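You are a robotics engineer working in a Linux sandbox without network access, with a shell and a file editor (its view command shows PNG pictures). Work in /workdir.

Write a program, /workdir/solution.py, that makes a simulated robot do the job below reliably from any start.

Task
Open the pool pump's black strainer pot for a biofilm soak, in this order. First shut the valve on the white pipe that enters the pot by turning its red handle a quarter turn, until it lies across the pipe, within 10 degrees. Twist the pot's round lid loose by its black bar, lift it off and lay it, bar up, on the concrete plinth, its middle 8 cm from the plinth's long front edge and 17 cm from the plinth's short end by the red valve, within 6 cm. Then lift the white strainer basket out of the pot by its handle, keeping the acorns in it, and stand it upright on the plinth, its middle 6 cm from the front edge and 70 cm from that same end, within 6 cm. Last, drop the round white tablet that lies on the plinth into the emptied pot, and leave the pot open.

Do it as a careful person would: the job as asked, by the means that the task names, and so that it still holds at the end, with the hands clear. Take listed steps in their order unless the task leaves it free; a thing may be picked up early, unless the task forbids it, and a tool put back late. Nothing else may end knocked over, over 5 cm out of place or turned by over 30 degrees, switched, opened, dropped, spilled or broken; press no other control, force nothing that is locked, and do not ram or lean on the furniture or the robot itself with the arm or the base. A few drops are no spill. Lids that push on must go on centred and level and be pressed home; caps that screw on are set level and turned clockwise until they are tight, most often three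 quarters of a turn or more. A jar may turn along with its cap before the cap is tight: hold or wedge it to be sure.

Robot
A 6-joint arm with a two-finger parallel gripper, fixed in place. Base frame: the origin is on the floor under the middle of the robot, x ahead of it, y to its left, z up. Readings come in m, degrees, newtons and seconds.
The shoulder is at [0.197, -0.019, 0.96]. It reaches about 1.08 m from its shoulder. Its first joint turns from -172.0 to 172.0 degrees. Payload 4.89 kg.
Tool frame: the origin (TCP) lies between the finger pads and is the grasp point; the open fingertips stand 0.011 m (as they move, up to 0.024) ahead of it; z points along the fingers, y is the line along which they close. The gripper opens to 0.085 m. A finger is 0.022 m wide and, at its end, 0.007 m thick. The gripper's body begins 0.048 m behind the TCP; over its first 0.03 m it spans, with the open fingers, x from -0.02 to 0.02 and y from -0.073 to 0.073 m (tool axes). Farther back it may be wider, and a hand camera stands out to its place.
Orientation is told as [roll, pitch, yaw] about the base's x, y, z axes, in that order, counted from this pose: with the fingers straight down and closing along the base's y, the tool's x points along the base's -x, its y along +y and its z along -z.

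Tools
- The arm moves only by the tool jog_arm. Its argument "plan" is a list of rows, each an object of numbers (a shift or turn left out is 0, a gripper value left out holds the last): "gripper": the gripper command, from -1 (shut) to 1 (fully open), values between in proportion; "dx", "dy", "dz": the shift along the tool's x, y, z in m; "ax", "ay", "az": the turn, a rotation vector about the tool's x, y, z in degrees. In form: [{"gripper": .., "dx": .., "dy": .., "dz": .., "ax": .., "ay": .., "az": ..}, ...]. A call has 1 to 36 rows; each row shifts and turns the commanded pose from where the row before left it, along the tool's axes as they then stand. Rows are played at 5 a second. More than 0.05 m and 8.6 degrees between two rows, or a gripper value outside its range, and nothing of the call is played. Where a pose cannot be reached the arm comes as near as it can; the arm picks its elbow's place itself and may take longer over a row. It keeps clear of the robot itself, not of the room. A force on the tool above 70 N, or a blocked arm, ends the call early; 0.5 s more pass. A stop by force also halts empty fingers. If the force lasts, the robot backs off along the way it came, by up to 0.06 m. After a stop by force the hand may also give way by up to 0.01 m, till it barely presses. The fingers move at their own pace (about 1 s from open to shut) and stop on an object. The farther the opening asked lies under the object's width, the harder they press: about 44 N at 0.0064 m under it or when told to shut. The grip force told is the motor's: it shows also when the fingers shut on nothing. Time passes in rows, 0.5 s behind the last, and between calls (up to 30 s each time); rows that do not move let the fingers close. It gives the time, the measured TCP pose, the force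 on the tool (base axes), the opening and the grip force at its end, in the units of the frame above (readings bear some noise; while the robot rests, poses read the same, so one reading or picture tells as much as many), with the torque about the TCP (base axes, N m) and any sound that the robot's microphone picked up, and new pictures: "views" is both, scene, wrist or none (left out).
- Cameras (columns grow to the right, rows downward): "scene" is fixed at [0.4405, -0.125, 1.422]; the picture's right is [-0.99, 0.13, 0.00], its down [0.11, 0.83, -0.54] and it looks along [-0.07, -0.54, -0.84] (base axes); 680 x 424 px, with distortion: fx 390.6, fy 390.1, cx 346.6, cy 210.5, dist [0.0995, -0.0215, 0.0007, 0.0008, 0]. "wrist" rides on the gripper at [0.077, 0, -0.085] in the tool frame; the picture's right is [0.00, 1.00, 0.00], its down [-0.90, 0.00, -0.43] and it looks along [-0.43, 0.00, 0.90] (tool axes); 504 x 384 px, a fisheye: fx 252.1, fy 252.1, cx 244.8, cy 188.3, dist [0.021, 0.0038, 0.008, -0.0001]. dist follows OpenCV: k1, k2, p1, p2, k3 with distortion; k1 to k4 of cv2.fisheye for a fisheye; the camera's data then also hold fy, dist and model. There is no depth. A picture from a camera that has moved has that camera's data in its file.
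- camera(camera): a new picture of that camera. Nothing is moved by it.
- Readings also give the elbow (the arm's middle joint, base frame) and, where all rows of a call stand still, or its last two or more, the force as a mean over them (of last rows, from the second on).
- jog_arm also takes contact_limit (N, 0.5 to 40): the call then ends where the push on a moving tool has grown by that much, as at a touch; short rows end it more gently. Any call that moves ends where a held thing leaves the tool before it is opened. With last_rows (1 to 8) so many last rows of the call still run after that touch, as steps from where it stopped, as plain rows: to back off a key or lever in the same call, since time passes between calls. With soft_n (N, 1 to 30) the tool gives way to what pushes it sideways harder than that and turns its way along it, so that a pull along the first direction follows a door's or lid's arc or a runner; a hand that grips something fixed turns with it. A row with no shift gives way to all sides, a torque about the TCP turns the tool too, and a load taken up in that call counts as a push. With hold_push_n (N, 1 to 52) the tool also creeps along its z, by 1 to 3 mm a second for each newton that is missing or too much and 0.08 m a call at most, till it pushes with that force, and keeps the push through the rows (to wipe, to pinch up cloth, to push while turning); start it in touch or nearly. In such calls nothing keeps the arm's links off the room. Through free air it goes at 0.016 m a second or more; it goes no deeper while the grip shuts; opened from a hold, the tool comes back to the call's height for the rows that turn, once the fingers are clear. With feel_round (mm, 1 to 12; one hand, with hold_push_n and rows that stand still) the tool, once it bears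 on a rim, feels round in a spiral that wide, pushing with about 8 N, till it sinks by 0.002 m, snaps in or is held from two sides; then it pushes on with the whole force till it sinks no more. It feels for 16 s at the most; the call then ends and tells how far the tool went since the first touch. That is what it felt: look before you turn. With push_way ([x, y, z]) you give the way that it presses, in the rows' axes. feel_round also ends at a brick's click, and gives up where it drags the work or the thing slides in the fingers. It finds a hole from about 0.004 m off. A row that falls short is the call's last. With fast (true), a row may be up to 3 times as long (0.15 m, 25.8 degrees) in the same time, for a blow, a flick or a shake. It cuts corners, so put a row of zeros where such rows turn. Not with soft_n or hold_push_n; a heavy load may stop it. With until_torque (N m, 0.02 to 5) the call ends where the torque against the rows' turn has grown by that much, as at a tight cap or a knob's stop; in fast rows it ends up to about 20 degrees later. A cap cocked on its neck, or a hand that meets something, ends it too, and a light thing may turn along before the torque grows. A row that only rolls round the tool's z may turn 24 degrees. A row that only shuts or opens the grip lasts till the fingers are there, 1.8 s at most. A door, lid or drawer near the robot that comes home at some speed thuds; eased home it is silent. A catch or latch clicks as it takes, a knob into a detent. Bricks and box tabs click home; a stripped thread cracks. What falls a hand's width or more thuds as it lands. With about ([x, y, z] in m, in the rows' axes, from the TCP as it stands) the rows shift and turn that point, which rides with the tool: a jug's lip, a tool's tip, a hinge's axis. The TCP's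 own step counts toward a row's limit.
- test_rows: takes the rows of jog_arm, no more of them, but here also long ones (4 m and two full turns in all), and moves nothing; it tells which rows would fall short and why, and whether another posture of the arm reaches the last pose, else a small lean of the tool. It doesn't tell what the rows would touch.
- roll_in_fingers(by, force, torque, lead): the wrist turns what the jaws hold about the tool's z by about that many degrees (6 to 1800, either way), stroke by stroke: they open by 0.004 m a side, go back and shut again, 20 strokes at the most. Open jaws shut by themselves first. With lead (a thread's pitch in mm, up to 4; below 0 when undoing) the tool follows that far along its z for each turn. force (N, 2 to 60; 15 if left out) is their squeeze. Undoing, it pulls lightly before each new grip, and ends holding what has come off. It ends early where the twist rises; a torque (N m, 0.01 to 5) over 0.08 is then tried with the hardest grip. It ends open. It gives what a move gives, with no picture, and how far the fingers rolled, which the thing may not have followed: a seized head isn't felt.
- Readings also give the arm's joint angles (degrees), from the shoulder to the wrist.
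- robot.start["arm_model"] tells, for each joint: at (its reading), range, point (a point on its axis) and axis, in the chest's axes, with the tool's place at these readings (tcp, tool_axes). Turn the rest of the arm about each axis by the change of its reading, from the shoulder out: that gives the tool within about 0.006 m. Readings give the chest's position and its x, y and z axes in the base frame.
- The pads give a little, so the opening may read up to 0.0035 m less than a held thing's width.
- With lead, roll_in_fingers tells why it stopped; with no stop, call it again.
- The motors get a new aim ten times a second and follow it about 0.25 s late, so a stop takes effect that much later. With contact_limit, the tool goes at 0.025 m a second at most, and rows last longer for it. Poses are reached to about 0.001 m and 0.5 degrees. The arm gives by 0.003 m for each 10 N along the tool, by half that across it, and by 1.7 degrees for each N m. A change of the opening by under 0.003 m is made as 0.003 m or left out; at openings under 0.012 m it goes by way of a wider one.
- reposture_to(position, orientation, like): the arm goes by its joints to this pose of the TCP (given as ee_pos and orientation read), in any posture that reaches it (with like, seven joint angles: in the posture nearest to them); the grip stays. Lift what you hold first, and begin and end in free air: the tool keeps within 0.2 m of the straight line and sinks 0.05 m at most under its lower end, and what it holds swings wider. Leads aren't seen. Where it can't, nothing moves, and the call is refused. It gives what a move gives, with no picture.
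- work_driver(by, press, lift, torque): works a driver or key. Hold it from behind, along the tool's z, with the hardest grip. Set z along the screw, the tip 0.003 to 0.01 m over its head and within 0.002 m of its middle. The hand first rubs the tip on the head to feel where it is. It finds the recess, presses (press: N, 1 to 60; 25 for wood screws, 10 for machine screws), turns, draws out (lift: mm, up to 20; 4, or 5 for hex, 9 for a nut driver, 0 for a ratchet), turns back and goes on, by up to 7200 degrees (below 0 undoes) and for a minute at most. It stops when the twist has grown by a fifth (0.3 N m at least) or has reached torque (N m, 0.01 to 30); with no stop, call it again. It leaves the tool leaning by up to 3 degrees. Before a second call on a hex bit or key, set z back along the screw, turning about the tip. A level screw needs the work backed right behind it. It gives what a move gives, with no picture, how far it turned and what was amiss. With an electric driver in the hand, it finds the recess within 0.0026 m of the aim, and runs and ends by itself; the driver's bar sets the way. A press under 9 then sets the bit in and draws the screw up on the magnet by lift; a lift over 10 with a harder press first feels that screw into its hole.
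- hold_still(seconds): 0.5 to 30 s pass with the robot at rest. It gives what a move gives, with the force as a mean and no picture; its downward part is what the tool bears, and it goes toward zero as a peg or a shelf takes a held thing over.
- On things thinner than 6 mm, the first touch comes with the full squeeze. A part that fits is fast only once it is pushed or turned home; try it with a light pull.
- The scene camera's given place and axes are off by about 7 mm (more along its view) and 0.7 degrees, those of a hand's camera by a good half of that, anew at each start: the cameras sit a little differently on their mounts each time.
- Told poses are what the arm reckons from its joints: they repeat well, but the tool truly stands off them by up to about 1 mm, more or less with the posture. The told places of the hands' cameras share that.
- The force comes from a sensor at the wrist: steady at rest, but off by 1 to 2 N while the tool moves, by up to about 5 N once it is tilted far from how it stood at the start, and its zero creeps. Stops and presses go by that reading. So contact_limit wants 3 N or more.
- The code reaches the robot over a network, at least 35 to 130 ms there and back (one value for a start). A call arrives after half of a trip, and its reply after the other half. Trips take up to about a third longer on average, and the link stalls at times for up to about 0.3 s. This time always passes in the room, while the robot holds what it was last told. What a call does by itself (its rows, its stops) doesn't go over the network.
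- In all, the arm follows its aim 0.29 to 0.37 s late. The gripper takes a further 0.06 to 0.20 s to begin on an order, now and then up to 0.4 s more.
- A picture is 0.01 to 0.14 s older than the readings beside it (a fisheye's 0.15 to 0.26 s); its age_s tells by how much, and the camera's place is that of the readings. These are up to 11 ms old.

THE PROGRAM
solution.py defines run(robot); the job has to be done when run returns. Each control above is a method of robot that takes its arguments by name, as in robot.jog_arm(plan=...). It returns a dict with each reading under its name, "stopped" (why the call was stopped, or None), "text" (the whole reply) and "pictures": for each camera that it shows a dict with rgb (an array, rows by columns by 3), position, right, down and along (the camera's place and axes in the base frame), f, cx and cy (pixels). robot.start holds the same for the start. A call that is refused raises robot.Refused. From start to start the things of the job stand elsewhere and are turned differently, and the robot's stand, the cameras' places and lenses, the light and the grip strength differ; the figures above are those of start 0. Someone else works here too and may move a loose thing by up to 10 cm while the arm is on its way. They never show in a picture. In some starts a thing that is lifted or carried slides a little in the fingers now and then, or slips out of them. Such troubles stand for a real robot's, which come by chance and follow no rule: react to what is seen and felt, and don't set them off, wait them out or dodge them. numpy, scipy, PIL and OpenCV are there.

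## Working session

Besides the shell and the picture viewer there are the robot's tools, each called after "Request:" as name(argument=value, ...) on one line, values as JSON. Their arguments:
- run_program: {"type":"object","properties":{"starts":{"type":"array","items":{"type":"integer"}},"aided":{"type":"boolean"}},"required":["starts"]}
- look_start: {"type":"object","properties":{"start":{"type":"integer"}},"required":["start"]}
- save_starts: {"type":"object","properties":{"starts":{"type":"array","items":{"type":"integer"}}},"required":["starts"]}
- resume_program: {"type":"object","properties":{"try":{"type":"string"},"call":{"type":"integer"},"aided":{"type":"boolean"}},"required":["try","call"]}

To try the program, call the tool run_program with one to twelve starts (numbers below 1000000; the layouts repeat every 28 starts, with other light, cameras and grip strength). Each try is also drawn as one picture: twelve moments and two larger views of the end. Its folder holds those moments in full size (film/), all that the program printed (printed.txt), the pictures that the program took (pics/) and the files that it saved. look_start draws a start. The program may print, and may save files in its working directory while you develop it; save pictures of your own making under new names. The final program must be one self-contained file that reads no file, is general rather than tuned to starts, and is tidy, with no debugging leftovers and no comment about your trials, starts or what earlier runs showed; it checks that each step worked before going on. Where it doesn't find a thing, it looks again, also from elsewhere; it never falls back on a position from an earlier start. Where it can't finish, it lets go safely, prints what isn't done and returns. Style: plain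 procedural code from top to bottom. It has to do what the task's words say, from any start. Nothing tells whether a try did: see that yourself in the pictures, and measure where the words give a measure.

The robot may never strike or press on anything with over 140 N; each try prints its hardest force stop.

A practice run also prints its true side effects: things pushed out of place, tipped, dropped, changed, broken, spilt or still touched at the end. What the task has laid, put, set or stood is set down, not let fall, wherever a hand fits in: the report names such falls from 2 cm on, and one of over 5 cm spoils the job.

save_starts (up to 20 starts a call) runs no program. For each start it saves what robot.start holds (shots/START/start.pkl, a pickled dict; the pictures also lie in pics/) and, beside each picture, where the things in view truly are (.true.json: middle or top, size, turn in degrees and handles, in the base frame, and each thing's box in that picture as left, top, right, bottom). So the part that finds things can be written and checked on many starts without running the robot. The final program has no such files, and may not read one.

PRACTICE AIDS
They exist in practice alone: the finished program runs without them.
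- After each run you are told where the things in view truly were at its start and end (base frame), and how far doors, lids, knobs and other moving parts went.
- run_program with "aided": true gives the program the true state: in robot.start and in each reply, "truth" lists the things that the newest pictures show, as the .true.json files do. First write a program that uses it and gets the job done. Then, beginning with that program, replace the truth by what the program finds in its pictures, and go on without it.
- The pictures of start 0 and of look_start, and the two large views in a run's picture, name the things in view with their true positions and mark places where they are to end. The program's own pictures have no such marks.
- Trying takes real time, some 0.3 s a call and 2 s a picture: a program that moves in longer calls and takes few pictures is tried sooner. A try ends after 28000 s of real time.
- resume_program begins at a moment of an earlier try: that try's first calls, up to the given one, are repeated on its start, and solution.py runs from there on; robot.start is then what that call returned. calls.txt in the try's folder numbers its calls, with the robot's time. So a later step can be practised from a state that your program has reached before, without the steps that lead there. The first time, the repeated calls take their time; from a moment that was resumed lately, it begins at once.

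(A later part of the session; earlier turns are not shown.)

```bash
cd /workdir; cat solution.py
```

```text
"""Opens the pool pump's strainer pot for a soak: valve, lid, basket, tablet.

Places are counted in the pump's frame, which is measured anew on each run. Its origin lies on the
plinth under the pot's middle, u runs along the pipe to the valve, v to the plinth's front, z up.
Lengths are in metres, angles in degrees.
"""
import itertools

import cv2
import numpy as np
from scipy.spatial.transform import Rotation

UP = np.array([0.0, 0.0, 1.0])

# Sizes of the pump's parts.
VALVE_U, HANDLE_Z, HANDLE_LENGTH, HANDLE_TAIL, HANDLE_WIDTH = 0.211, 0.231, 0.125, 0.04, 0.018
LID_RING_Z, LID_RING_HEIGHT, BAR_OVER_RING, BAR_WIDTH = 0.255, 0.031, 0.024, 0.016
POT_FLOOR_Z, POT_RIM_Z = 0.03, 0.245
BASKET_RIM_HEIGHT, BAIL_OVER_RIM, BAIL_WIDTH = 0.15, 0.042, 0.009
TABLET_HEIGHT, TABLET_WIDTH, TABLET_OPENING = 0.02, 0.05, 0.068

# Round outlines as (radius, +1 if brighter outside or -1 if brighter inside).
LID_OUTLINE = [(0.0785, -1)]
BASKET_OUTLINE = [(0.0675, -1), (0.062, 1)]
TABLET_OUTLINE = [(0.0245, -1)]

# The task's places, as distances from the plinth's (short end, front edge).
LID_GOAL, BASKET_GOAL = (0.17, 0.08), (0.70, 0.06)

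FULL_OPENING, SHUT_TIP = 0.085, 0.024
GIVE = np.array([0.00015, 0.00015, 0.0003])  # how far the arm yields to a newton, tool axes
ATTEMPTS = 4

state = {}  # the last readings, the pump's frame, the camera's mounting error, where lid and basket last were


# ---------------------------------------------------------------- geometry

def heading(degrees):
    angle = np.radians(degrees)
    return np.stack([np.cos(angle), np.sin(angle), 0 * angle], -1)


def bearing(vector):
    return np.degrees(np.arctan2(vector[1], vector[0]))


def wrap(angle, low, period=360):
    return (angle - low) % period + low


def pump_axes():
    return np.column_stack([heading(state['yaw']), heading(state['yaw'] + 90), UP])


def at(u, v, z):
    return state['origin'] + pump_axes() @ [u, v, z]


def local(point):
    return (point - state['origin']) @ pump_axes()


def hand(side, tilt=0.0):
    """Tool axes with the fingers down, the camera at the angle `side` from u, leaning that way by `tilt`."""
    return Rotation.from_euler('ZY', [state['yaw'] + side, tilt], degrees=True).as_matrix() @ np.diag([1, -1, -1])


def goal_of(distances):
    return np.array([state['end'] - distances[0], state['front'] - distances[1]])


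# ---------------------------------------------------------------- motion

def tool_pose():
    turn = Rotation.from_euler('xyz', state['reading']['orientation'], degrees=True).as_matrix()
    return np.array(state['reading']['ee_pos']), turn @ np.diag([-1, 1, -1])


def hand_side():
    return wrap(bearing(tool_pose()[1][:, 0]) - state['yaw'], -135)


def holds(width):
    return abs(state['reading']['finger_gap'] - width) < max(0.005, 0.15 * width)


def jog(robot, rows, **options):
    """Plays the rows; tells whether they all ran."""
    for first in range(0, len(rows), 36):
        state['reading'] = robot.jog_arm(plan=rows[first:first + 36], **options)
        if state['reading']['stopped']:
            return False
    return True


def row_of(shift, turn=(0, 0, 0)):
    return dict(zip(('dx', 'dy', 'dz', 'ax', 'ay', 'az'), map(float, [*shift, *turn])))


def glide(robot, goal, axes=None, speed=0.2, **options):
    """Goes straight toward a pose; tells whether it arrived."""
    start, start_axes = tool_pose()
    turn = Rotation.from_matrix(start_axes.T @ (start_axes if axes is None else axes)).as_rotvec(degrees=True)
    count = 1 + int(max(np.linalg.norm(goal - start) * 5 / speed, np.linalg.norm(turn) / min(7, 50 * speed + 1)))
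    turned = Rotation.from_rotvec(np.outer(range(count), turn / count), degrees=True).as_matrix()
    rows = [row_of(shift, turn / count) for shift in (goal - start) / count @ start_axes @ turned]
    return jog(robot, rows, **options) and np.linalg.norm(tool_pose()[0] - goal) < 0.008


def move(robot, goal, axes=None, speed=0.2):
    if not glide(robot, goal, axes, speed) and not glide(robot, goal, axes, 0.025, contact_limit=10):
        raise RuntimeError('the arm is blocked or cannot reach')


def feel(robot, goal, speed=0.025, limit=6):
    """Goes slowly toward a place; tells whether it touched something on the way."""
    glide(robot, goal, speed=speed, contact_limit=limit)
    return bool(state['reading']['stopped'])


def set_opening(robot, width):
    jog(robot, [{'gripper': 2 * width / FULL_OPENING - 1}])


def relief(free_way=np.zeros(3)):
    """A row that yields to the force on the hand, except along the way in which it works."""
    force = np.array(state['reading']['force'])
    force -= free_way * (force @ free_way)
    return row_of(np.clip(0.7 * GIVE * (force @ tool_pose()[1]), -0.004, 0.004))


def carry(robot, stops, width, speed=0.1):
    """Takes the held thing through (place, axes) stops; tells whether it is still in the hand."""
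    for goal, axes in stops:
        arrived = glide(robot, goal, axes, speed)
        if not holds(width):
            return False
        if not arrived:
            move(robot, goal, axes, 0.05)
    return holds(width)


def rise(robot, z):
    here = tool_pose()[0]
    if local(here)[2] < z:
        move(robot, here + (z - local(here)[2]) * UP, speed=0.12)


def travel(robot, goal, side):
    """Takes the empty hand to a place above the pump's parts, swinging the camera round by the front."""
    if abs(side - hand_side()) > 150:
        move(robot, tool_pose()[0], hand((side + hand_side()) / 2))
    move(robot, goal, hand(side))


# ---------------------------------------------------------------- pictures

def camera_axes(picture):
    return np.column_stack([picture['right'], picture['down'], picture['along']])


def look(robot):
    jog(robot, [{}], views='wrist')
    picture = dict(state['reading']['pictures']['wrist'])
    picture['position'] = picture['position'] + camera_axes(picture) @ state['mount_error']
    return picture


def sample(picture, points):
    """The colours that the wrist camera sees at an array of points."""
    x, y, z = np.moveaxis((points - picture['position']) @ camera_axes(picture), -1, 0)
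    off_axis = np.hypot(x, y) + 1e-9
    angle = np.arctan2(off_axis, z)
    scale = angle * np.polyval([*picture['dist'][::-1], 1], angle ** 2) / off_axis
    columns, rows = picture['cx'] + picture['f'] * x * scale, picture['cy'] + picture['fy'] * y * scale
    maps = [values.reshape(-1, z.shape[-1]).astype(np.float32) for values in (columns, rows)]
    colours = cv2.remap(picture['rgb'].astype(np.float32), *maps, cv2.INTER_LINEAR, borderMode=cv2.BORDER_REPLICATE)
    return colours.reshape(points.shape)


def whiteness(picture, points):
    return np.log(sample(picture, points).min(-1) + 20)


def level_grid(middle, reach, pitch):
    steps = np.arange(-round(reach / pitch), round(reach / pitch) + 1) * pitch
    return middle + np.stack([*np.meshgrid(steps, steps), np.zeros((len(steps), len(steps)))], -1)


def red_patch(colours):
    red, green, blue = np.moveaxis(colours.astype(float), -1, 0)
    mask = red > 1.7 * np.maximum(green, blue) + 8
    count, labels, stats, _ = cv2.connectedComponentsWithStats(mask.astype(np.uint8))
    return labels == 1 + np.argmax(stats[1:, cv2.CC_STAT_AREA]) if count > 1 else mask


def red_ray(picture):
    """The line of sight to the red handle as (camera place, direction), or None."""
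    rows, columns = np.nonzero(red_patch(picture['rgb']))
    if len(rows) < 25:
        return None
    lens = np.array([[picture['f'], 0, picture['cx']], [0, picture['fy'], picture['cy']], [0, 0, 1]])
    model = cv2.fisheye if picture['model'] == 'fisheye' else cv2
    pixel = np.array([[[columns.mean(), rows.mean()]]])
    ray = camera_axes(picture) @ [*model.undistortPoints(pixel, lens, np.array(picture['dist'], float)).ravel(), 1]
    return np.array(picture['position']), ray / np.linalg.norm(ray)


def crossing(rays):
    """The point where lines of sight meet, or None if they do not fix one."""
    across = [np.eye(3) - np.outer(way, way) for _, way in rays]
    if len(rays) < 2 or np.linalg.eigvalsh(sum(across))[0] < 0.04:
        return None
    point = np.linalg.solve(sum(across), sum(a @ eye for a, (eye, _) in zip(across, rays)))
    return point if max(np.linalg.norm(a @ (point - eye)) for a, (eye, _) in zip(across, rays)) < 0.05 else None


def find_handle(picture, near):
    """The red handle's hub and the bearing of its long arm, or None."""
    grid = level_grid(near, 0.2, 0.001)
    points = grid[red_patch(sample(picture, grid))]
    if len(points) < 800:
        return None
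    middle = points.mean(0)
    way = np.linalg.eigh(np.cov(points.T))[1][:, -1]
    if sum(np.percentile((points - middle) @ way, [1, 99])) < 0:
        way = -way
    along = (points - middle) @ way
    low, high = np.percentile(along, [1, 99])
    if not 0.8 < (high - low) / HANDLE_LENGTH < 1.25:
        return None
    tail, tip = [points[abs((along - low) / (high - low) - share) < 0.08].mean(0) for share in (0.08, 0.85)]
    way = heading(bearing(tip - tail))
    centre = tail + way * ((middle - tail) @ way + (low + high) / 2)
    return centre - way * (HANDLE_LENGTH / 2 - HANDLE_TAIL), bearing(way)


def match_outline(picture, near, reach, outline):
    """How well (0 to 1) and where a level round outline fits best, within reach of a point."""
    pitch = 0.002
    size = max(radius for radius, _ in outline) + 2 * pitch
    grid = level_grid(near, reach + size, pitch)
    slope = np.stack(np.gradient(cv2.GaussianBlur(whiteness(picture, grid), (0, 0), 1.0))[::-1])
    slope /= np.hypot(*slope) + 0.015
    offsets = level_grid(0, size, pitch)
    distance = np.linalg.norm(offsets, axis=-1) + 1e-9
    weight = sum(sign * np.exp(-((distance - radius) / pitch) ** 2) for radius, sign in outline)
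    score = sum(cv2.filter2D(slope[k], -1, weight * offsets[..., k] / distance) for k in (0, 1)) / abs(weight).sum()
    score[np.linalg.norm(grid - near, axis=-1) > reach] = 0
    best = np.unravel_index(score.argmax(), score.shape)
    return score[best], grid[best]


def fit_circle(picture, middle, radius, sign):
    """The middle and radius of the round edge that lies near the given one."""
    ways = heading(np.arange(0, 360, 4.0))
    for span in (0.006, 0.003):
        radii = radius + np.arange(-span, span, 0.00025)
        profiles = sample(picture, middle + radii[:, None] * ways[:, None]).min(-1)
        slope = sign * np.gradient(cv2.GaussianBlur(profiles, (0, 0), 3, sigmaY=0.5), axis=1)
        points = ways[:, :2] * radii[slope.argmax(1), None]
        keep = slope.max(1) >= min(0.4 * np.median(slope.max(1)), np.median(slope.max(1)))
        for _ in range(4):
            terms = np.c_[2 * points, np.ones(len(points))]
            x, y, rest = np.linalg.lstsq(terms[keep], (points[keep] ** 2).sum(1), rcond=None)[0]
            radius = np.sqrt(rest + x * x + y * y)
            miss = abs(np.linalg.norm(points - [x, y], axis=1) - radius)
            keep = miss <= 2.5 * np.median(miss) + 0.0002
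        middle = middle + [x, y, 0]
    return middle, radius


def find_round(picture, near, reach, outline, least, rises=(0,)):
    """The middle of a round outline, its height taken from its apparent size; or None."""
    score, middle = max((match_outline(picture, near + dz * UP, reach, outline) for dz in rises), key=lambda m: m[0])
    if score < least:
        return None
    middle, radius = fit_circle(picture, middle, *outline[0])
    return picture['position'] + (middle - picture['position']) * outline[0][0] / radius


def find_bar(picture, middle, length, width, sign):
    """The middle and bearing of a bright (sign 1) or dark (-1) level bar near a point, or None."""
    turns, offsets = np.arange(0, 180, 1.0), np.arange(-0.03, 0.0301, 0.001)
    points = (middle + offsets[:, None, None] * heading(turns + 90)[:, None, None]
              + np.linspace(-length / 2, length / 2, 25)[:, None] * heading(turns)[:, None, None])
    inner = 2 * round(width / 0.002) - 1
    kernel = np.r_[[-1 / 6] * 3, 0, np.ones(inner) / inner, 0, [-1 / 6] * 3]
    score = cv2.filter2D(sign * whiteness(picture, points).mean(-1), -1, kernel[None])
    score[:, abs(offsets) > 0.012] = 0
    turn, offset = np.unravel_index(score.argmax(), score.shape)
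    if score.max() < 0.12:
        return None
    return middle + offsets[offset] * heading(turns[turn] + 90), turns[turn]


def find_edge(picture, start, end, outward):
    """How far outward from a line on the plinth its edge lies, or None."""
    offsets = np.arange(0, 0.2, 0.002)
    points = np.linspace(start, end, 60)[:, None] + offsets[:, None] * outward
    image = cv2.GaussianBlur(np.log(sample(picture, points) + 20), (0, 0), 1.2)
    step = np.linalg.norm(np.median(image[:, 4:] - image[:, :-4], axis=0), axis=-1)
    return offsets[step.argmax() + 2] if step.max() > 4 * np.median(step) else None


def find_lid(picture, near, reach, rises=(0,)):
    """The middle of the lid's ring and the bearing of its bar, or None."""
    ring = find_round(picture, near, reach, LID_OUTLINE, 0.5, rises)
    bar = ring is not None and find_bar(picture, ring + (BAR_OVER_RING - 0.004) * UP, 0.11, BAR_WIDTH, -1)
    return (ring, bar[1]) if bar else None


def find_basket(picture, near, reach, rises=(0,)):
    """The middle of the top of the basket's bail and its bearing, or None."""
    rim = find_round(picture, near, reach, BASKET_OUTLINE, 0.25, rises)
    return None if rim is None else find_bar(picture, rim + BAIL_OVER_RIM * UP, 0.07, BAIL_WIDTH, 1)


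def find_tablet(picture, near, reach):
    """The middle of the top of the tablet, lying at the height of `near`; or None."""
    score, middle = match_outline(picture, near, reach, TABLET_OUTLINE)
    return fit_circle(picture, middle, *TABLET_OUTLINE[0])[0] if score > 0.6 else None


# ---------------------------------------------------------------- survey

def spot_valve(robot):
    """Finds the red handle roughly, swinging the hand round the base until two views agree on it."""
    start, axes = tool_pose()
    rays = [red_ray(picture) for picture in robot.start['pictures'].values()]
    for swing in (25, 50, 75, 0, -25, -50, None):
        point = crossing([ray for ray in rays if ray])
        if point is not None:
            return point
        if swing is None:
            raise RuntimeError('the red valve handle is not to be seen')
        while abs(wrap(bearing(start) + swing - bearing(tool_pose()[0]), -180)) > 2:
            now = bearing(tool_pose()[0])
            way = now + np.clip(wrap(bearing(start) + swing - now, -180), -25, 25)
            move(robot, 0.5 * heading(way) + start[2] * UP, hand(way + 180 - state['yaw']))
        rays = [red_ray(robot.camera(camera='scene')['pictures']['scene']),
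                *[ray for ray in rays[1:] if ray][-2:], red_ray(look(robot))]


def find_pump(robot):
    """Sets the pump's frame roughly from the valve and the lid."""
    valve = spot_valve(robot)
    inward = bearing(-valve)
< truncated lines 350-481 >
...t, [relief()] + [{'az': -float(min(left, 15) / 3)}] * 3):
            break
    jog(robot, [relief()])
    return holds(BAR_WIDTH) and not feel(robot, tool_pose()[0] + 0.015 * UP, 0.015, 12)


def lay_lid(robot):
    goal = goal_of(LID_GOAL)
    spot = goal + [-0.012, 0.016]  # leaves room by the pipe's elbow
    lane = max(spot[1], 0.16)  # passes the valve's body
    for attempt in range(2 * ATTEMPTS + 1):
        ring, bar = locate_lid(robot)
        u, v, z = local(ring)
        state['lid'] = (u, v)
        on_pot = z > LID_RING_Z / 2
        if not on_pot and np.hypot(u - goal[0], v - goal[1]) < 0.045:
            return
        if attempt == 2 * ATTEMPTS:
            raise RuntimeError('the lid does not come to its place')
        set_opening(robot, 0.045)
        grasp = ring + (BAR_OVER_RING + 0.002) * UP
        travel(robot, at(u, v, 0.34), wrap(bar - state['yaw'], -80 if on_pot else 0, 180))
        move(robot, grasp + 0.04 * UP, speed=0.1)
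        feel(robot, grasp)
        set_opening(robot, 0)
        if holds(BAR_WIDTH) and (not on_pot or twist_lid(robot)):
            laid = LID_RING_HEIGHT + BAR_OVER_RING - 0.002
            high = 0.345 if on_pot else laid + 0.04
            stops = [(at(u, v, high), None), (at(spot[0], lane, high), hand(90)),
                     (at(spot[0], lane, laid + 0.05), None), (at(*spot, laid + 0.035), None)]
            if carry(robot, stops, BAR_WIDTH):
                set_down(robot, *spot, laid, BAR_WIDTH)
            state['lid'] = local(tool_pose()[0])[:2]
        set_opening(robot, 0.045)
        rise(robot, 0.34)


def locate_basket(robot):
    """Looks for the basket in the pot and on the plinth, beginning where it last was."""
    for u, v in (state['basket'], (0, 0), (-0.05, 0.15), goal_of(BASKET_GOAL)):
        in_pot = np.hypot(u, v) < 0.06
        over_pump(robot, u, v, 0.33, 0 if in_pot else 90)
        z = BASKET_RIM_HEIGHT + (POT_FLOOR_Z if in_pot else 0)
        basket = find_basket(look(robot), at(u, v, z), 0.03 if in_pot else 0.12, (-0.008, 0, 0.008))
        if basket:
            return basket
    raise RuntimeError('the basket is not to be seen')


def over_pump(robot, u, v, z, side):
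    """Travels above the pump's parts, in front of the upright pipe behind the pot."""
    from_u, from_v, from_z = local(tool_pose()[0])
    if min(u, from_u) < -0.06 and min(v, from_v) < 0.1:
        travel(robot, at(0, 0.16, max(z, from_z)), 90)
    travel(robot, at(u, v, z), side)


def stand_basket(robot):
    goal = goal_of(BASKET_GOAL)
    spot = np.array([goal[0] + 0.034, max(goal[1], 0.158)])  # leaves room by the motor and the tablet
    lane = spot[1] + 0.008
    for attempt in range(ATTEMPTS + 1):
        bail, turn = locate_basket(robot)
        u, v, z = local(bail)
        state['basket'] = (u, v)
        in_pot = np.hypot(u, v) < 0.06
        if not in_pot and np.hypot(u - goal[0], v - goal[1]) < 0.05:
            return
        if attempt == ATTEMPTS:
            raise RuntimeError('the basket does not come to its place')
        stood = BASKET_RIM_HEIGHT + BAIL_OVER_RIM - 0.011
        z = stood + (POT_FLOOR_Z if in_pot else 0)
        set_opening(robot, 0.036)
        travel(robot, at(u, v, z + 0.05), wrap(turn - state['yaw'], -60 if in_pot else 0, 180))
        feel(robot, at(u, v, z), limit=4)
        set_opening(robot, 0)
        if holds(BAIL_WIDTH):
            high = stood + (POT_RIM_Z + 0.045 if in_pot else 0.05)
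            stops = [(at(u, v, high), None), (at(u, lane, high), hand(90)),
                     (at(spot[0], lane, stood + 0.07), None), (at(*spot, stood + 0.04), None)]
            if in_pot:
                stops.insert(2, (at(-0.16, lane + 0.01, high - 0.03), None))
            if carry(robot, stops, BAIL_WIDTH, 0.08):
                set_down(robot, *spot, stood, BAIL_WIDTH)
            state['basket'] = local(tool_pose()[0])[:2]
        set_opening(robot, 0.036)
        rise(robot, 0.3)


# ---------------------------------------------------------------- tablet

def tip_depth(opening):
    """How far the fingertips stand ahead of the grasp point; they draw back as they open."""
    return SHUT_TIP - 0.013 * (opening / FULL_OPENING) ** 2.5


def hand_balls(opening):
    """The hand as balls (x, y, z, radius) in tool axes: the fingers first, then knuckles, camera and body."""
    half, tip = opening / 2, tip_depth(opening)
    finger = [(0.0065, half + 0.0035, tip - 0.004, 0.005), (0.006, half + 0.004, tip - 0.018, 0.006),
              (0.006, half + 0.006, tip - 0.032, 0.008), (0.01, half + 0.008, tip - 0.047, 0.011),
              (0.004, half + 0.02, tip - 0.053, 0.012), (0.004, 0.054, -0.065, 0.016), (0.004, 0.054, -0.085, 0.016)]
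    camera = [(0.08, side * 0.008, -0.098, 0.025) for side in (1, -1)]
    body = [(0, 0, -0.1, 0.04), (0, 0, -0.14, 0.043), (0, 0, -0.18, 0.043), (0, 0, -0.24, 0.065)]
    return np.array([(a * x, b * y, z, r) for x, y, z, r in finger for a in (1, -1) for b in (1, -1)] + camera + body)


def room_around(points):
    """The distances from points (pump frame) to the pump's parts, the tablet feeder and the basket."""
    u, v, z = np.moveaxis(points, -1, 0)

    def outside(*gaps):
        return np.linalg.norm(np.maximum(gaps, 0), axis=0) + np.minimum(np.max(gaps, axis=0), 0)

    lying = [(-0.328, 0.138, 0.083), (-0.14, 0.05, 0.097)]  # motor and impeller case: middle, half length, radius
    standing = [(0, 0, 0.085, 0.25), (-0.62, 0.1, 0.055, 0.31), (-0.62, 0.172, 0.03, 0.16),  # u, v, radius, height
                (*state['basket'], 0.073, 0.2)]
    return np.min([outside(abs(u - middle) - half, np.hypot(v, z - 0.12) - radius) for middle, half, radius in lying]
                  + [outside(np.hypot(u - a, v - b) - radius, z - height) for a, b, radius, height in standing]
                  + [outside(abs(u + 0.262) - 0.162, abs(v) - 0.07, z - 0.04)], axis=0)


def spare_reach(robot, position, axes):
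    """How much farther the arm could stretch with the tool at this pose, its shoulder's end stop included."""
    model = robot.start['arm_model']
    joints, lift_axis = np.array(model['point']), np.array(model['axis'][1])
    tcp, tool_z = np.array(model['tcp']), np.array(model['tool_axes'][2])
    hand_length = (tcp - joints[5]) @ tool_z
    links = np.diff([joints[1], joints[3], joints[4], tcp - hand_length * tool_z], axis=0)
    upper_arm, forearm, wrist_link = np.linalg.norm(np.cross(links, lift_axis), axis=1)
    offset = (joints[5] - joints[0]) @ lift_axis

    wrist = position - hand_length * axes[:, 2] - robot.start['chest position'] - joints[0]
    outward = bearing(wrist) - np.degrees(np.arcsin(offset / np.hypot(*wrist[:2])))
    link = np.cross(axes[:, 2], heading(outward + 90))
    wrist -= wrist_link * link / np.linalg.norm(link)
    out, up = wrist @ heading(outward), wrist[2]
    droop = min(np.arctan2(out, up), np.radians(model['range'][1][1]))
    return forearm - np.hypot(out - upper_arm * np.sin(droop), up - upper_arm * np.cos(droop))


def plan_path(robot, spots, opening, spins=(0,)):
    """Plans to take the fingers' lowest edge through some spots, with the hand in one attitude.

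    Of open fingers rolled one above the other, the upper one counts.
    Gives (margin, places, axes) for the attitude with the most room around the hand and reach to spare.
    """
    balls = hand_balls(opening)
    edge = np.array([-0.011, opening / 2 if opening else -0.007])
    plans = []
    for side, tilt, spin in itertools.product(range(20, 181, 10), range(0, 51, 5), spins):
        axes = hand(side, tilt) @ Rotation.from_euler('z', spin, degrees=True).as_matrix()
        places = spots - axes @ [*edge * np.sign(axes[2, :2].round(3)), tip_depth(opening)]
        points = local(np.linspace(places[:-1], places[1:], 5).reshape(-1, 1, 3) + balls[:, :3] @ axes.T)
        over_plinth = np.hypot(np.maximum(points[..., 1] - state['front'], 0), points[..., 2]) - balls[:, 3]
        room = min((room_around(points) - balls[:, 3]).min(), over_plinth[:, 12:].min())
        reach = min(spare_reach(robot, place, axes) for place in places)
        score = min(room, reach, 0.02) + 0.1 * (min(room, 0.04) + min(reach, 0.04)) - 0.00005 * (tilt + abs(spin))
        plans.append((score, min(room, reach), places, axes))
    return max(plans, key=lambda plan: plan[0])[1:]


def way_down(spot):
    """Three spots from above the basket's height down to a spot; a thing lost on this way falls on the plinth."""
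    return [at(local(spot)[0], state['front'] - 0.05, z) for z in (0.28, 0.08)] + [spot]


def plan_grasp(robot, top):
    spot = top - (TABLET_HEIGHT - 0.003) * UP + 0.005 * heading(bearing(-top))
    return plan_path(robot, way_down(spot), TABLET_OPENING)


def easy_place(robot):
    """The place beside the basket where the hand best gets at the tablet."""
    tops = [at(state['basket'][0] - beside, state['front'] - inward, TABLET_HEIGHT)
            for inward in (0.045, 0.034, 0.023) for beside in (0.175, 0.19, 0.16)]
    return max(tops, key=lambda top: min(plan_grasp(robot, top)[0], 0.012))


def locate_tablet(robot):
    """Looks along the plinth's front for the tablet."""
    for u, v in ((-0.38, 0.19), (-0.3, 0.22), (-0.05, 0.17), (0.15, 0.15)):
        over_pump(robot, u, v, 0.31, 90)
        top = find_tablet(look(robot), at(u, 0.12, TABLET_HEIGHT), 0.25)
        if top is not None:
            return top
    raise RuntimeError('the tablet is not to be seen')


def approach_tablet(robot, top, places, axes, opening):
    """Comes down to the second of the planned places; tells whether the tablet still lies where it was seen."""
    set_opening(robot, opening)
    move(robot, places[0], axes)
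    move(robot, places[1], speed=0.12)
    seen = find_tablet(look(robot), top, 0.04)
    return seen is not None and np.linalg.norm(seen - top) < 0.006


def plan_slide(robot, top, goal):
    """Plans to press a fingertip on the tablet and draw it toward a place; gives (margin, places, axes, opening).

    The upper of two open fingers reaches a little farther; it presses near the edge and draws straight to the robot.
    """
    way, near = (goal - top) * min(1, 0.04 / np.linalg.norm(goal - top)), heading(bearing(-top))
    u, v, z = local(top + 0.02 * near)
    pull = at(u, min(v, state['front'] - 0.023), z) - top
    presses = [(top + shift, way, 0) for shift in (0, 0.012 * heading(bearing(way)), 0.007 * near, 0.013 * near)]
    presses += [(top + off_centre * near, pull, 0.021) for off_centre in (0.013, 0.017, 0.021, 0.023)]
    plans = []
    for spot, stroke, opening in presses:
        spins = (-90, 90) if opening else (-60, -30, 0, 30, 60)
        plans.append((*plan_path(robot, way_down(spot) + [spot + stroke], opening, spins), opening))
        if plans[-1][0] > 0.001:
            break
    return max(plans, key=lambda plan: plan[0])


def slide_tablet(robot, top, goal):
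    margin, places, axes, opening = plan_slide(robot, top, goal)
    if margin < -0.003:
        raise RuntimeError('the hand cannot get at the tablet')
    if approach_tablet(robot, top, places, axes, opening):
        move(robot, places[2] + 0.012 * UP, speed=0.05)
        if feel(robot, places[2] - 0.012 * UP, 0.01, 4):
            jog(robot, [row_of(-0.0015 * UP @ axes), {}] + [row_of((places[3] - places[2]) / 10 @ axes)] * 10)
        move(robot, tool_pose()[0] + 0.015 * UP, speed=0.05)
        move(robot, places[1], speed=0.08)
    move(robot, places[0], speed=0.12)


def pick_tablet(robot, top):
    """Takes the tablet and raises it, or first slides it to where it can be taken; tells whether it is held."""
    margin, places, axes = plan_grasp(robot, top)
    goal = easy_place(robot) if margin < 0.004 else top
    if np.linalg.norm(goal - top) > 0.006:
        slide_tablet(robot, top, goal)
        return False
    if margin < -0.003:
        raise RuntimeError('the hand cannot get at the tablet')
    if approach_tablet(robot, top, places, axes, TABLET_OPENING):
        move(robot, places[1] + 0.6 * (places[2] - places[1]), speed=0.08)
        if not feel(robot, places[2], limit=5) or tool_pose()[0][2] < places[2][2] + 0.004:
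            set_opening(robot, 0)
        if not holds(TABLET_WIDTH):
            set_opening(robot, TABLET_OPENING)
        move(robot, places[1], speed=0.06)
    move(robot, places[0], speed=0.1)
    return holds(TABLET_WIDTH)


def tablet_in_pot(robot):
    for side in (0, 90):
        over_pump(robot, *(-0.055 * heading(side)[:2]), 0.33, side)
        points = level_grid(at(0, 0, POT_FLOOR_Z + TABLET_HEIGHT), 0.085, 0.002)
        inside = np.linalg.norm(points - points.mean((0, 1)), axis=-1) < 0.085
        shade = cv2.GaussianBlur(whiteness(look(robot), points), (0, 0), 1.0)[inside]
        area = (shade > np.percentile(shade, 70) + 0.25).sum() * 0.002 ** 2
        if area > 0.0004:
            return True
    return False


def drop_tablet(robot):
    for _ in range(3 * ATTEMPTS):
        top = locate_tablet(robot)
        if not pick_tablet(robot, top):
            continue
        stops = [(at(-0.3, 0.15, 0.3), hand(90)), (at(0, 0.15, 0.3), None), (at(0, 0, 0.3), None)]
        if carry(robot, stops, TABLET_WIDTH):
            feel(robot, at(0, 0, POT_RIM_Z - 0.035))
        set_opening(robot, 0.064)
        rise(robot, 0.31)
        if tablet_in_pot(robot):
            return
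    raise RuntimeError('the tablet does not come into the pot')


# ---------------------------------------------------------------- the job

def survey(robot):
    find_pump(robot)
    calibrate(robot)
    measure_plinth(robot)


def check_all(robot):
    """Looks at basket, lid and valve once more, sets right what has moved, and takes the hand clear."""
    stand_basket(robot)
    lay_lid(robot)
    shut_valve(robot)
    rise(robot, 0.45)


def let_go(robot):
    """Lowers what the hand may hold until something bears it, opens the fingers and draws back."""
    reading = state['reading']
    if reading['grasp_force'] > 10 and reading['finger_gap'] > 0.003:
        feel(robot, tool_pose()[0] - local(tool_pose()[0])[2] * UP)
    set_opening(robot, min(reading['finger_gap'] + 0.02, FULL_OPENING))
    position, axes = tool_pose()
    feel(robot, position - 0.06 * axes[:, 2] + 0.06 * UP, limit=10)


def run(robot):
    state.clear()
    state.update(reading=robot.start, yaw=0.0, mount_error=np.zeros(3), lid=(0, 0), basket=(0, 0))
    steps = [('finding the pump', survey), ('shutting the valve', shut_valve), ('laying the lid aside', lay_lid),
             ('standing the basket aside', stand_basket), ('dropping the tablet in', drop_tablet),
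             ('the last check', check_all)]
    for number, (name, step) in enumerate(steps):
        try:
            step(robot)
        except (RuntimeError, np.linalg.LinAlgError, robot.Refused) as trouble:
            print(f'Stopped, as {trouble}. Not done:', ', '.join(name for name, _ in steps[number:]))
            let_go(robot)
            return
        print('Done:', name)
```

```bash
cd /workdir; python3 -c "
from PIL import Image
ims=[Image.open(p).convert('RGB') for p in ['runs/026_start5012/pics/134_wrist.png','runs/026_start5023/pics/119_wrist.png']]
w,h=ims[0].size
o=Image.new('RGB',(w*2*2//1,h*2))
for i,m in enumerate(ims): o.paste(m.resize((w*2,h*2),Image.LANCZOS),(i*w*2,0))
o.save('/tmp/inpot.png')
"; for s in 025_start5004 025_start5006 025_start5008 025_start5010 026_start5012 026_start5014 026_start5021 027_start5024 027_start5025 027_start5027 026_start5023; do echo $s $(ls runs/$s/pics/*_wrist.png | xargs -n1 basename | cut -c1-3 | tr '\n' ' '); done; head -c 1500 runs/025_start5004/calls.txt
```

```text
025_start5004 000 002 005 008 017 019 037 040 073 075 086 105 107 112 121 126 142 145 148 150
025_start5006 000 002 005 007 017 019 039 042 075 077 097 099 104 114 118 134 138 140 142
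025_start5008 000 002 005 007 017 019 038 041 074 076 096 098 103 113 117 133 137 139 142
025_start5010 000 002 005 007 017 019 039 042 075 077 097 099 104 112 117 127 131 147 150 152 155
026_start5012 000 002 005 007 017 019 039 042 075 077 097 099 104 114 118 134 138 140 142
026_start5014 000 002 005 007 017 019 039 042 075 077 097 099 104 114
026_start5021 000 002 005 008 017 019 038 041 074 076 096 098 103 113 117 133 137 139 141
027_start5024 000 002 005 008 017 019 038 041 074 076 096 098 103 113 117 133 137 139 142
027_start5025 000 002 005 008 017 019 039 042 075 077 097 099 104 114 119 128 133 142 147 162 165 168 170
027_start5027 000 002 005 008 017 019 039 042 075 077 097 099 104 112 117 127 131 147 150 153 155
026_start5023 000 002 005 007 017 019 038 041 074 076 095 098 102 119 123 125 127
1 4.1 s jog_arm
2 5.8 s jog_arm
3 8.3 s jog_arm
4 9.1 s jog_arm
5 12.5 s jog_arm
6 13.3 s jog_arm
7 15.3 s jog_arm
8 16.5 s jog_arm
9 20.2 s jog_arm
10 21.6 s jog_arm
11 23.6 s jog_arm
12 27.0 s jog_arm
13 27.9 s jog_arm
14 29.9 s jog_arm
15 30.8 s jog_arm
16 32.3 s jog_arm
17 34.3 s jog_arm
18 37.0 s jog_arm
19 38.6 s jog_arm
20 40.3 s jog_arm
21 42.0 s jog_arm
22 43.6 s jog_arm
23 45.3 s jog_arm
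24 46.9 s jog_arm
25 48.6 s jog_arm
26 50.3 s jog_arm
27 51.7 s jog_arm
28 53.8 s jog_arm
29 54.7 s jog_arm
30 59.3 s jog_arm
31 60.2 s jog_arm
32 61.3 s jog_arm
33 62.2 s jog_arm
34 63.0 s jog_arm
35 65.3 s jog_arm
36 66.7 s jog_arm
37 68.2 s jog_arm
38 69.7 s jog_arm
39 72.0 s jog_arm
40 73.4 s jog_arm
41 75.0 s jog_arm
42 76.7 s jog_arm
43 79.0 s jog_arm
44 80.4 s jog_arm
45 81.9 s jog_arm
46 82.7 s jog_arm
47 84.6 s jog_arm
48 85.8 s jog_arm
49 89.5 s jog_arm
50 92.8 s jog_arm
51 93.8 s jog_arm
52 97.0 s jog_arm
53 98.3 s jog_arm
54 99.7 s jog_arm
55 102.8 s jog_arm
56 103.6 s jog_arm
57 104.5 s jog_arm
58 108.0 s jog_arm
59 108.8 s jog_arm
60 110.0 s jog_arm
61 111.0 s jog_arm
62 113.9 s jog_arm
63 115.4 s jog_arm
64 116.7 s jog_arm
65 118.2 s jog_arm
66 119.0 s jog_arm
67 119.9 s jog_arm
68 120.7 s jog_arm
69 121.7 s jog_arm
70 122.7 s jog_arm
71 125.6 s jog_arm
72 127.0 s jog_arm
73 131.1 s jog_arm
74 135.5 s jog_arm
75 138.4 s jog_arm
76 141.6 s jog_arm
77 142.7 s jog_arm
78 147.0 s jog_arm
79 148.3 s jog_arm
80 149.7 s jog_arm
81 151.6 s jog_arm
82 152.4 s jog_arm
83 153.3 
```

View /tmp/inpot.png

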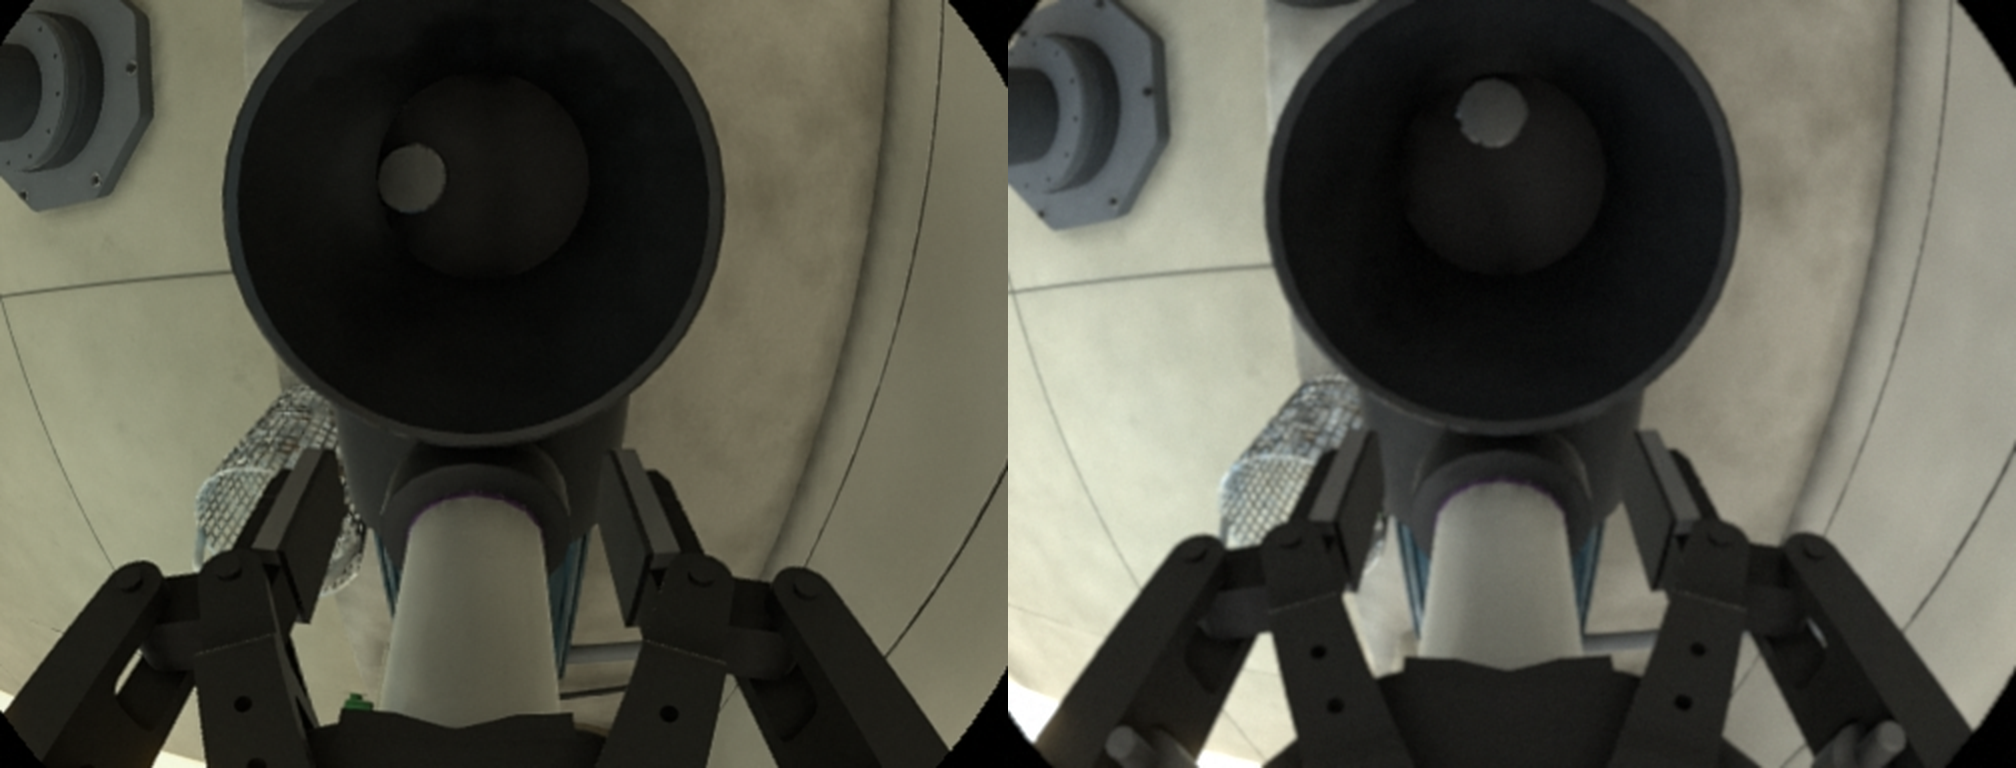

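```bash
cd /workdir; cat > /tmp/sheet.py <<'E'
from PIL import Image, ImageDraw
import sys
def sheet(rows,out):
    W,H=336,256
    n=max(len(r[1]) for r in rows)
    o=Image.new('RGB',(W*n,H*len(rows)))
    d=ImageDraw.Draw(o)
    for j,(s,ps) in enumerate(rows):
        for i,p in enumerate(ps):
            o.paste(Image.open(f'runs/{s}/pics/{p:03d}_wrist.png').convert('RGB').resize((W,H),Image.LANCZOS),(i*W,j*H))
            d.rectangle((i*W,j*H,i*W+90,j*H+14),fill='black'); d.text((i*W+2,j*H+1),f'{s[-4:]} #{p}',fill='yellow')
    o.save(out)
sheet([('025_start5004',[75,86,107,112,121,126]),('025_start5006',[99,104,114,118]),('025_start5008',[98,103,113,117]),('025_start5010',[99,104,112,117,127,131]),('026_start5014',[0,99,104,114])],'/tmp/sheetA.png')
sheet([('026_start5012',[99,104,114,118]),('026_start5021',[98,103,113,117]),('027_start5024',[98,103,113,117]),('027_start5025',[99,104,114,119,128,133]),('027_start5025',[142,147,162]),('027_start5027',[99,104,112,117,127,131])],'/tmp/sheetB.png')
E
python3 /tmp/sheet.py; for s in 025_start5004 025_start5010 027_start5025 027_start5027 026_start5014; do echo == $s; sed -n '76,150p' runs/$s/calls.txt | awk '{printf "%s:%s ", $1,$2}'; echo; done; cat runs/026_start5014/printed.txt
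```

```text
== 025_start5004
76:141.6 77:142.7 78:147.0 79:148.3 80:149.7 81:151.6 82:152.4 83:153.3 84:154.8 85:155.7 86:157.3 87:158.7 88:161.2 89:162.0 90:163.5 91:165.6 92:167.6 93:169.7 94:171.4 95:175.9 96:177.3 97:178.2 98:180.2 99:182.0 100:184.5 101:185.3 102:186.6 103:188.6 104:190.7 105:192.8 106:195.6 107:197.7 108:201.5 109:203.8 110:208.2 111:209.5 112:211.2 113:214.4 114:215.3 115:218.5 116:221.2 117:222.1 118:226.3 119:228.0 120:230.2 121:231.0 122:232.7 
== 025_start5010
76:151.5 77:152.4 78:154.1 79:156.5 80:159.0 81:159.9 82:161.5 83:163.4 84:164.3 85:166.3 86:169.2 87:171.6 88:172.5 89:175.9 90:178.6 91:181.2 92:182.1 93:183.9 94:186.4 95:189.6 96:190.7 97:192.2 98:194.8 99:197.7 100:198.7 101:200.7 102:203.1 103:205.6 104:206.6 105:207.9 106:210.1 107:212.2 108:214.3 109:217.3 110:219.8 111:223.6 112:225.9 113:230.5 114:231.7 115:233.4 116:236.8 117:237.7 118:241.1 119:243.2 120:244.2 121:247.6 122:248.6 123:250.8 124:251.7 125:253.5 
== 027_start5025
76:151.4 77:152.3 78:153.8 79:155.8 80:158.4 81:159.3 82:160.9 83:163.1 84:165.3 85:167.0 86:169.0 87:171.9 88:173.9 89:174.9 90:177.0 91:179.3 92:181.8 93:182.8 94:184.4 95:186.6 96:188.8 97:191.1 98:192.1 99:195.0 100:197.2 101:198.2 102:200.3 103:202.2 104:204.8 105:205.8 106:207.2 107:209.3 108:211.6 109:213.7 110:216.6 111:217.6 112:219.6 113:220.5 114:222.6 115:224.6 116:227.2 117:228.1 118:229.5 119:231.7 120:233.9 121:236.1 122:239.0 123:241.2 124:245.1 125:247.5 126:251.9 127:253.2 128:255.0 129:258.4 130:259.4 131:262.7 132:265.8 133:267.7 134:272.0 135:273.9 136:276.2 137:277.2 138:279.0 
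== 027_start5027
76:148.5 77:149.4 78:151.1 79:152.9 80:155.4 81:156.4 82:157.9 83:159.8 84:160.8 85:162.7 86:165.5 87:167.2 88:168.2 89:169.3 90:171.0 91:173.6 92:174.6 93:175.9 94:178.1 95:180.3 96:182.4 97:184.6 98:187.9 99:189.9 100:190.8 101:192.9 102:194.8 103:197.5 104:198.5 105:199.8 106:202.0 107:204.2 108:206.4 109:209.3 110:211.3 111:215.2 112:217.6 113:222.1 114:223.5 115:225.2 116:228.7 117:229.7 118:233.1 119:236.0 120:237.8 121:241.4 122:242.4 123:244.6 124:245.6 125:247.4 
== 026_start5014
76:143.7 77:144.6 78:146.0 79:147.9 80:150.3 81:151.2 82:152.5 83:154.6 84:156.4 85:158.8 86:160.8 87:163.7 88:165.8 89:166.7 90:172.2 91:177.7 
Done: finding the pump
Done: shutting the valve
Done: laying the lid aside
Done: standing the basket aside
Stopped, as the hand cannot get at the tablet. Not done: dropping the tablet in, the last check
```

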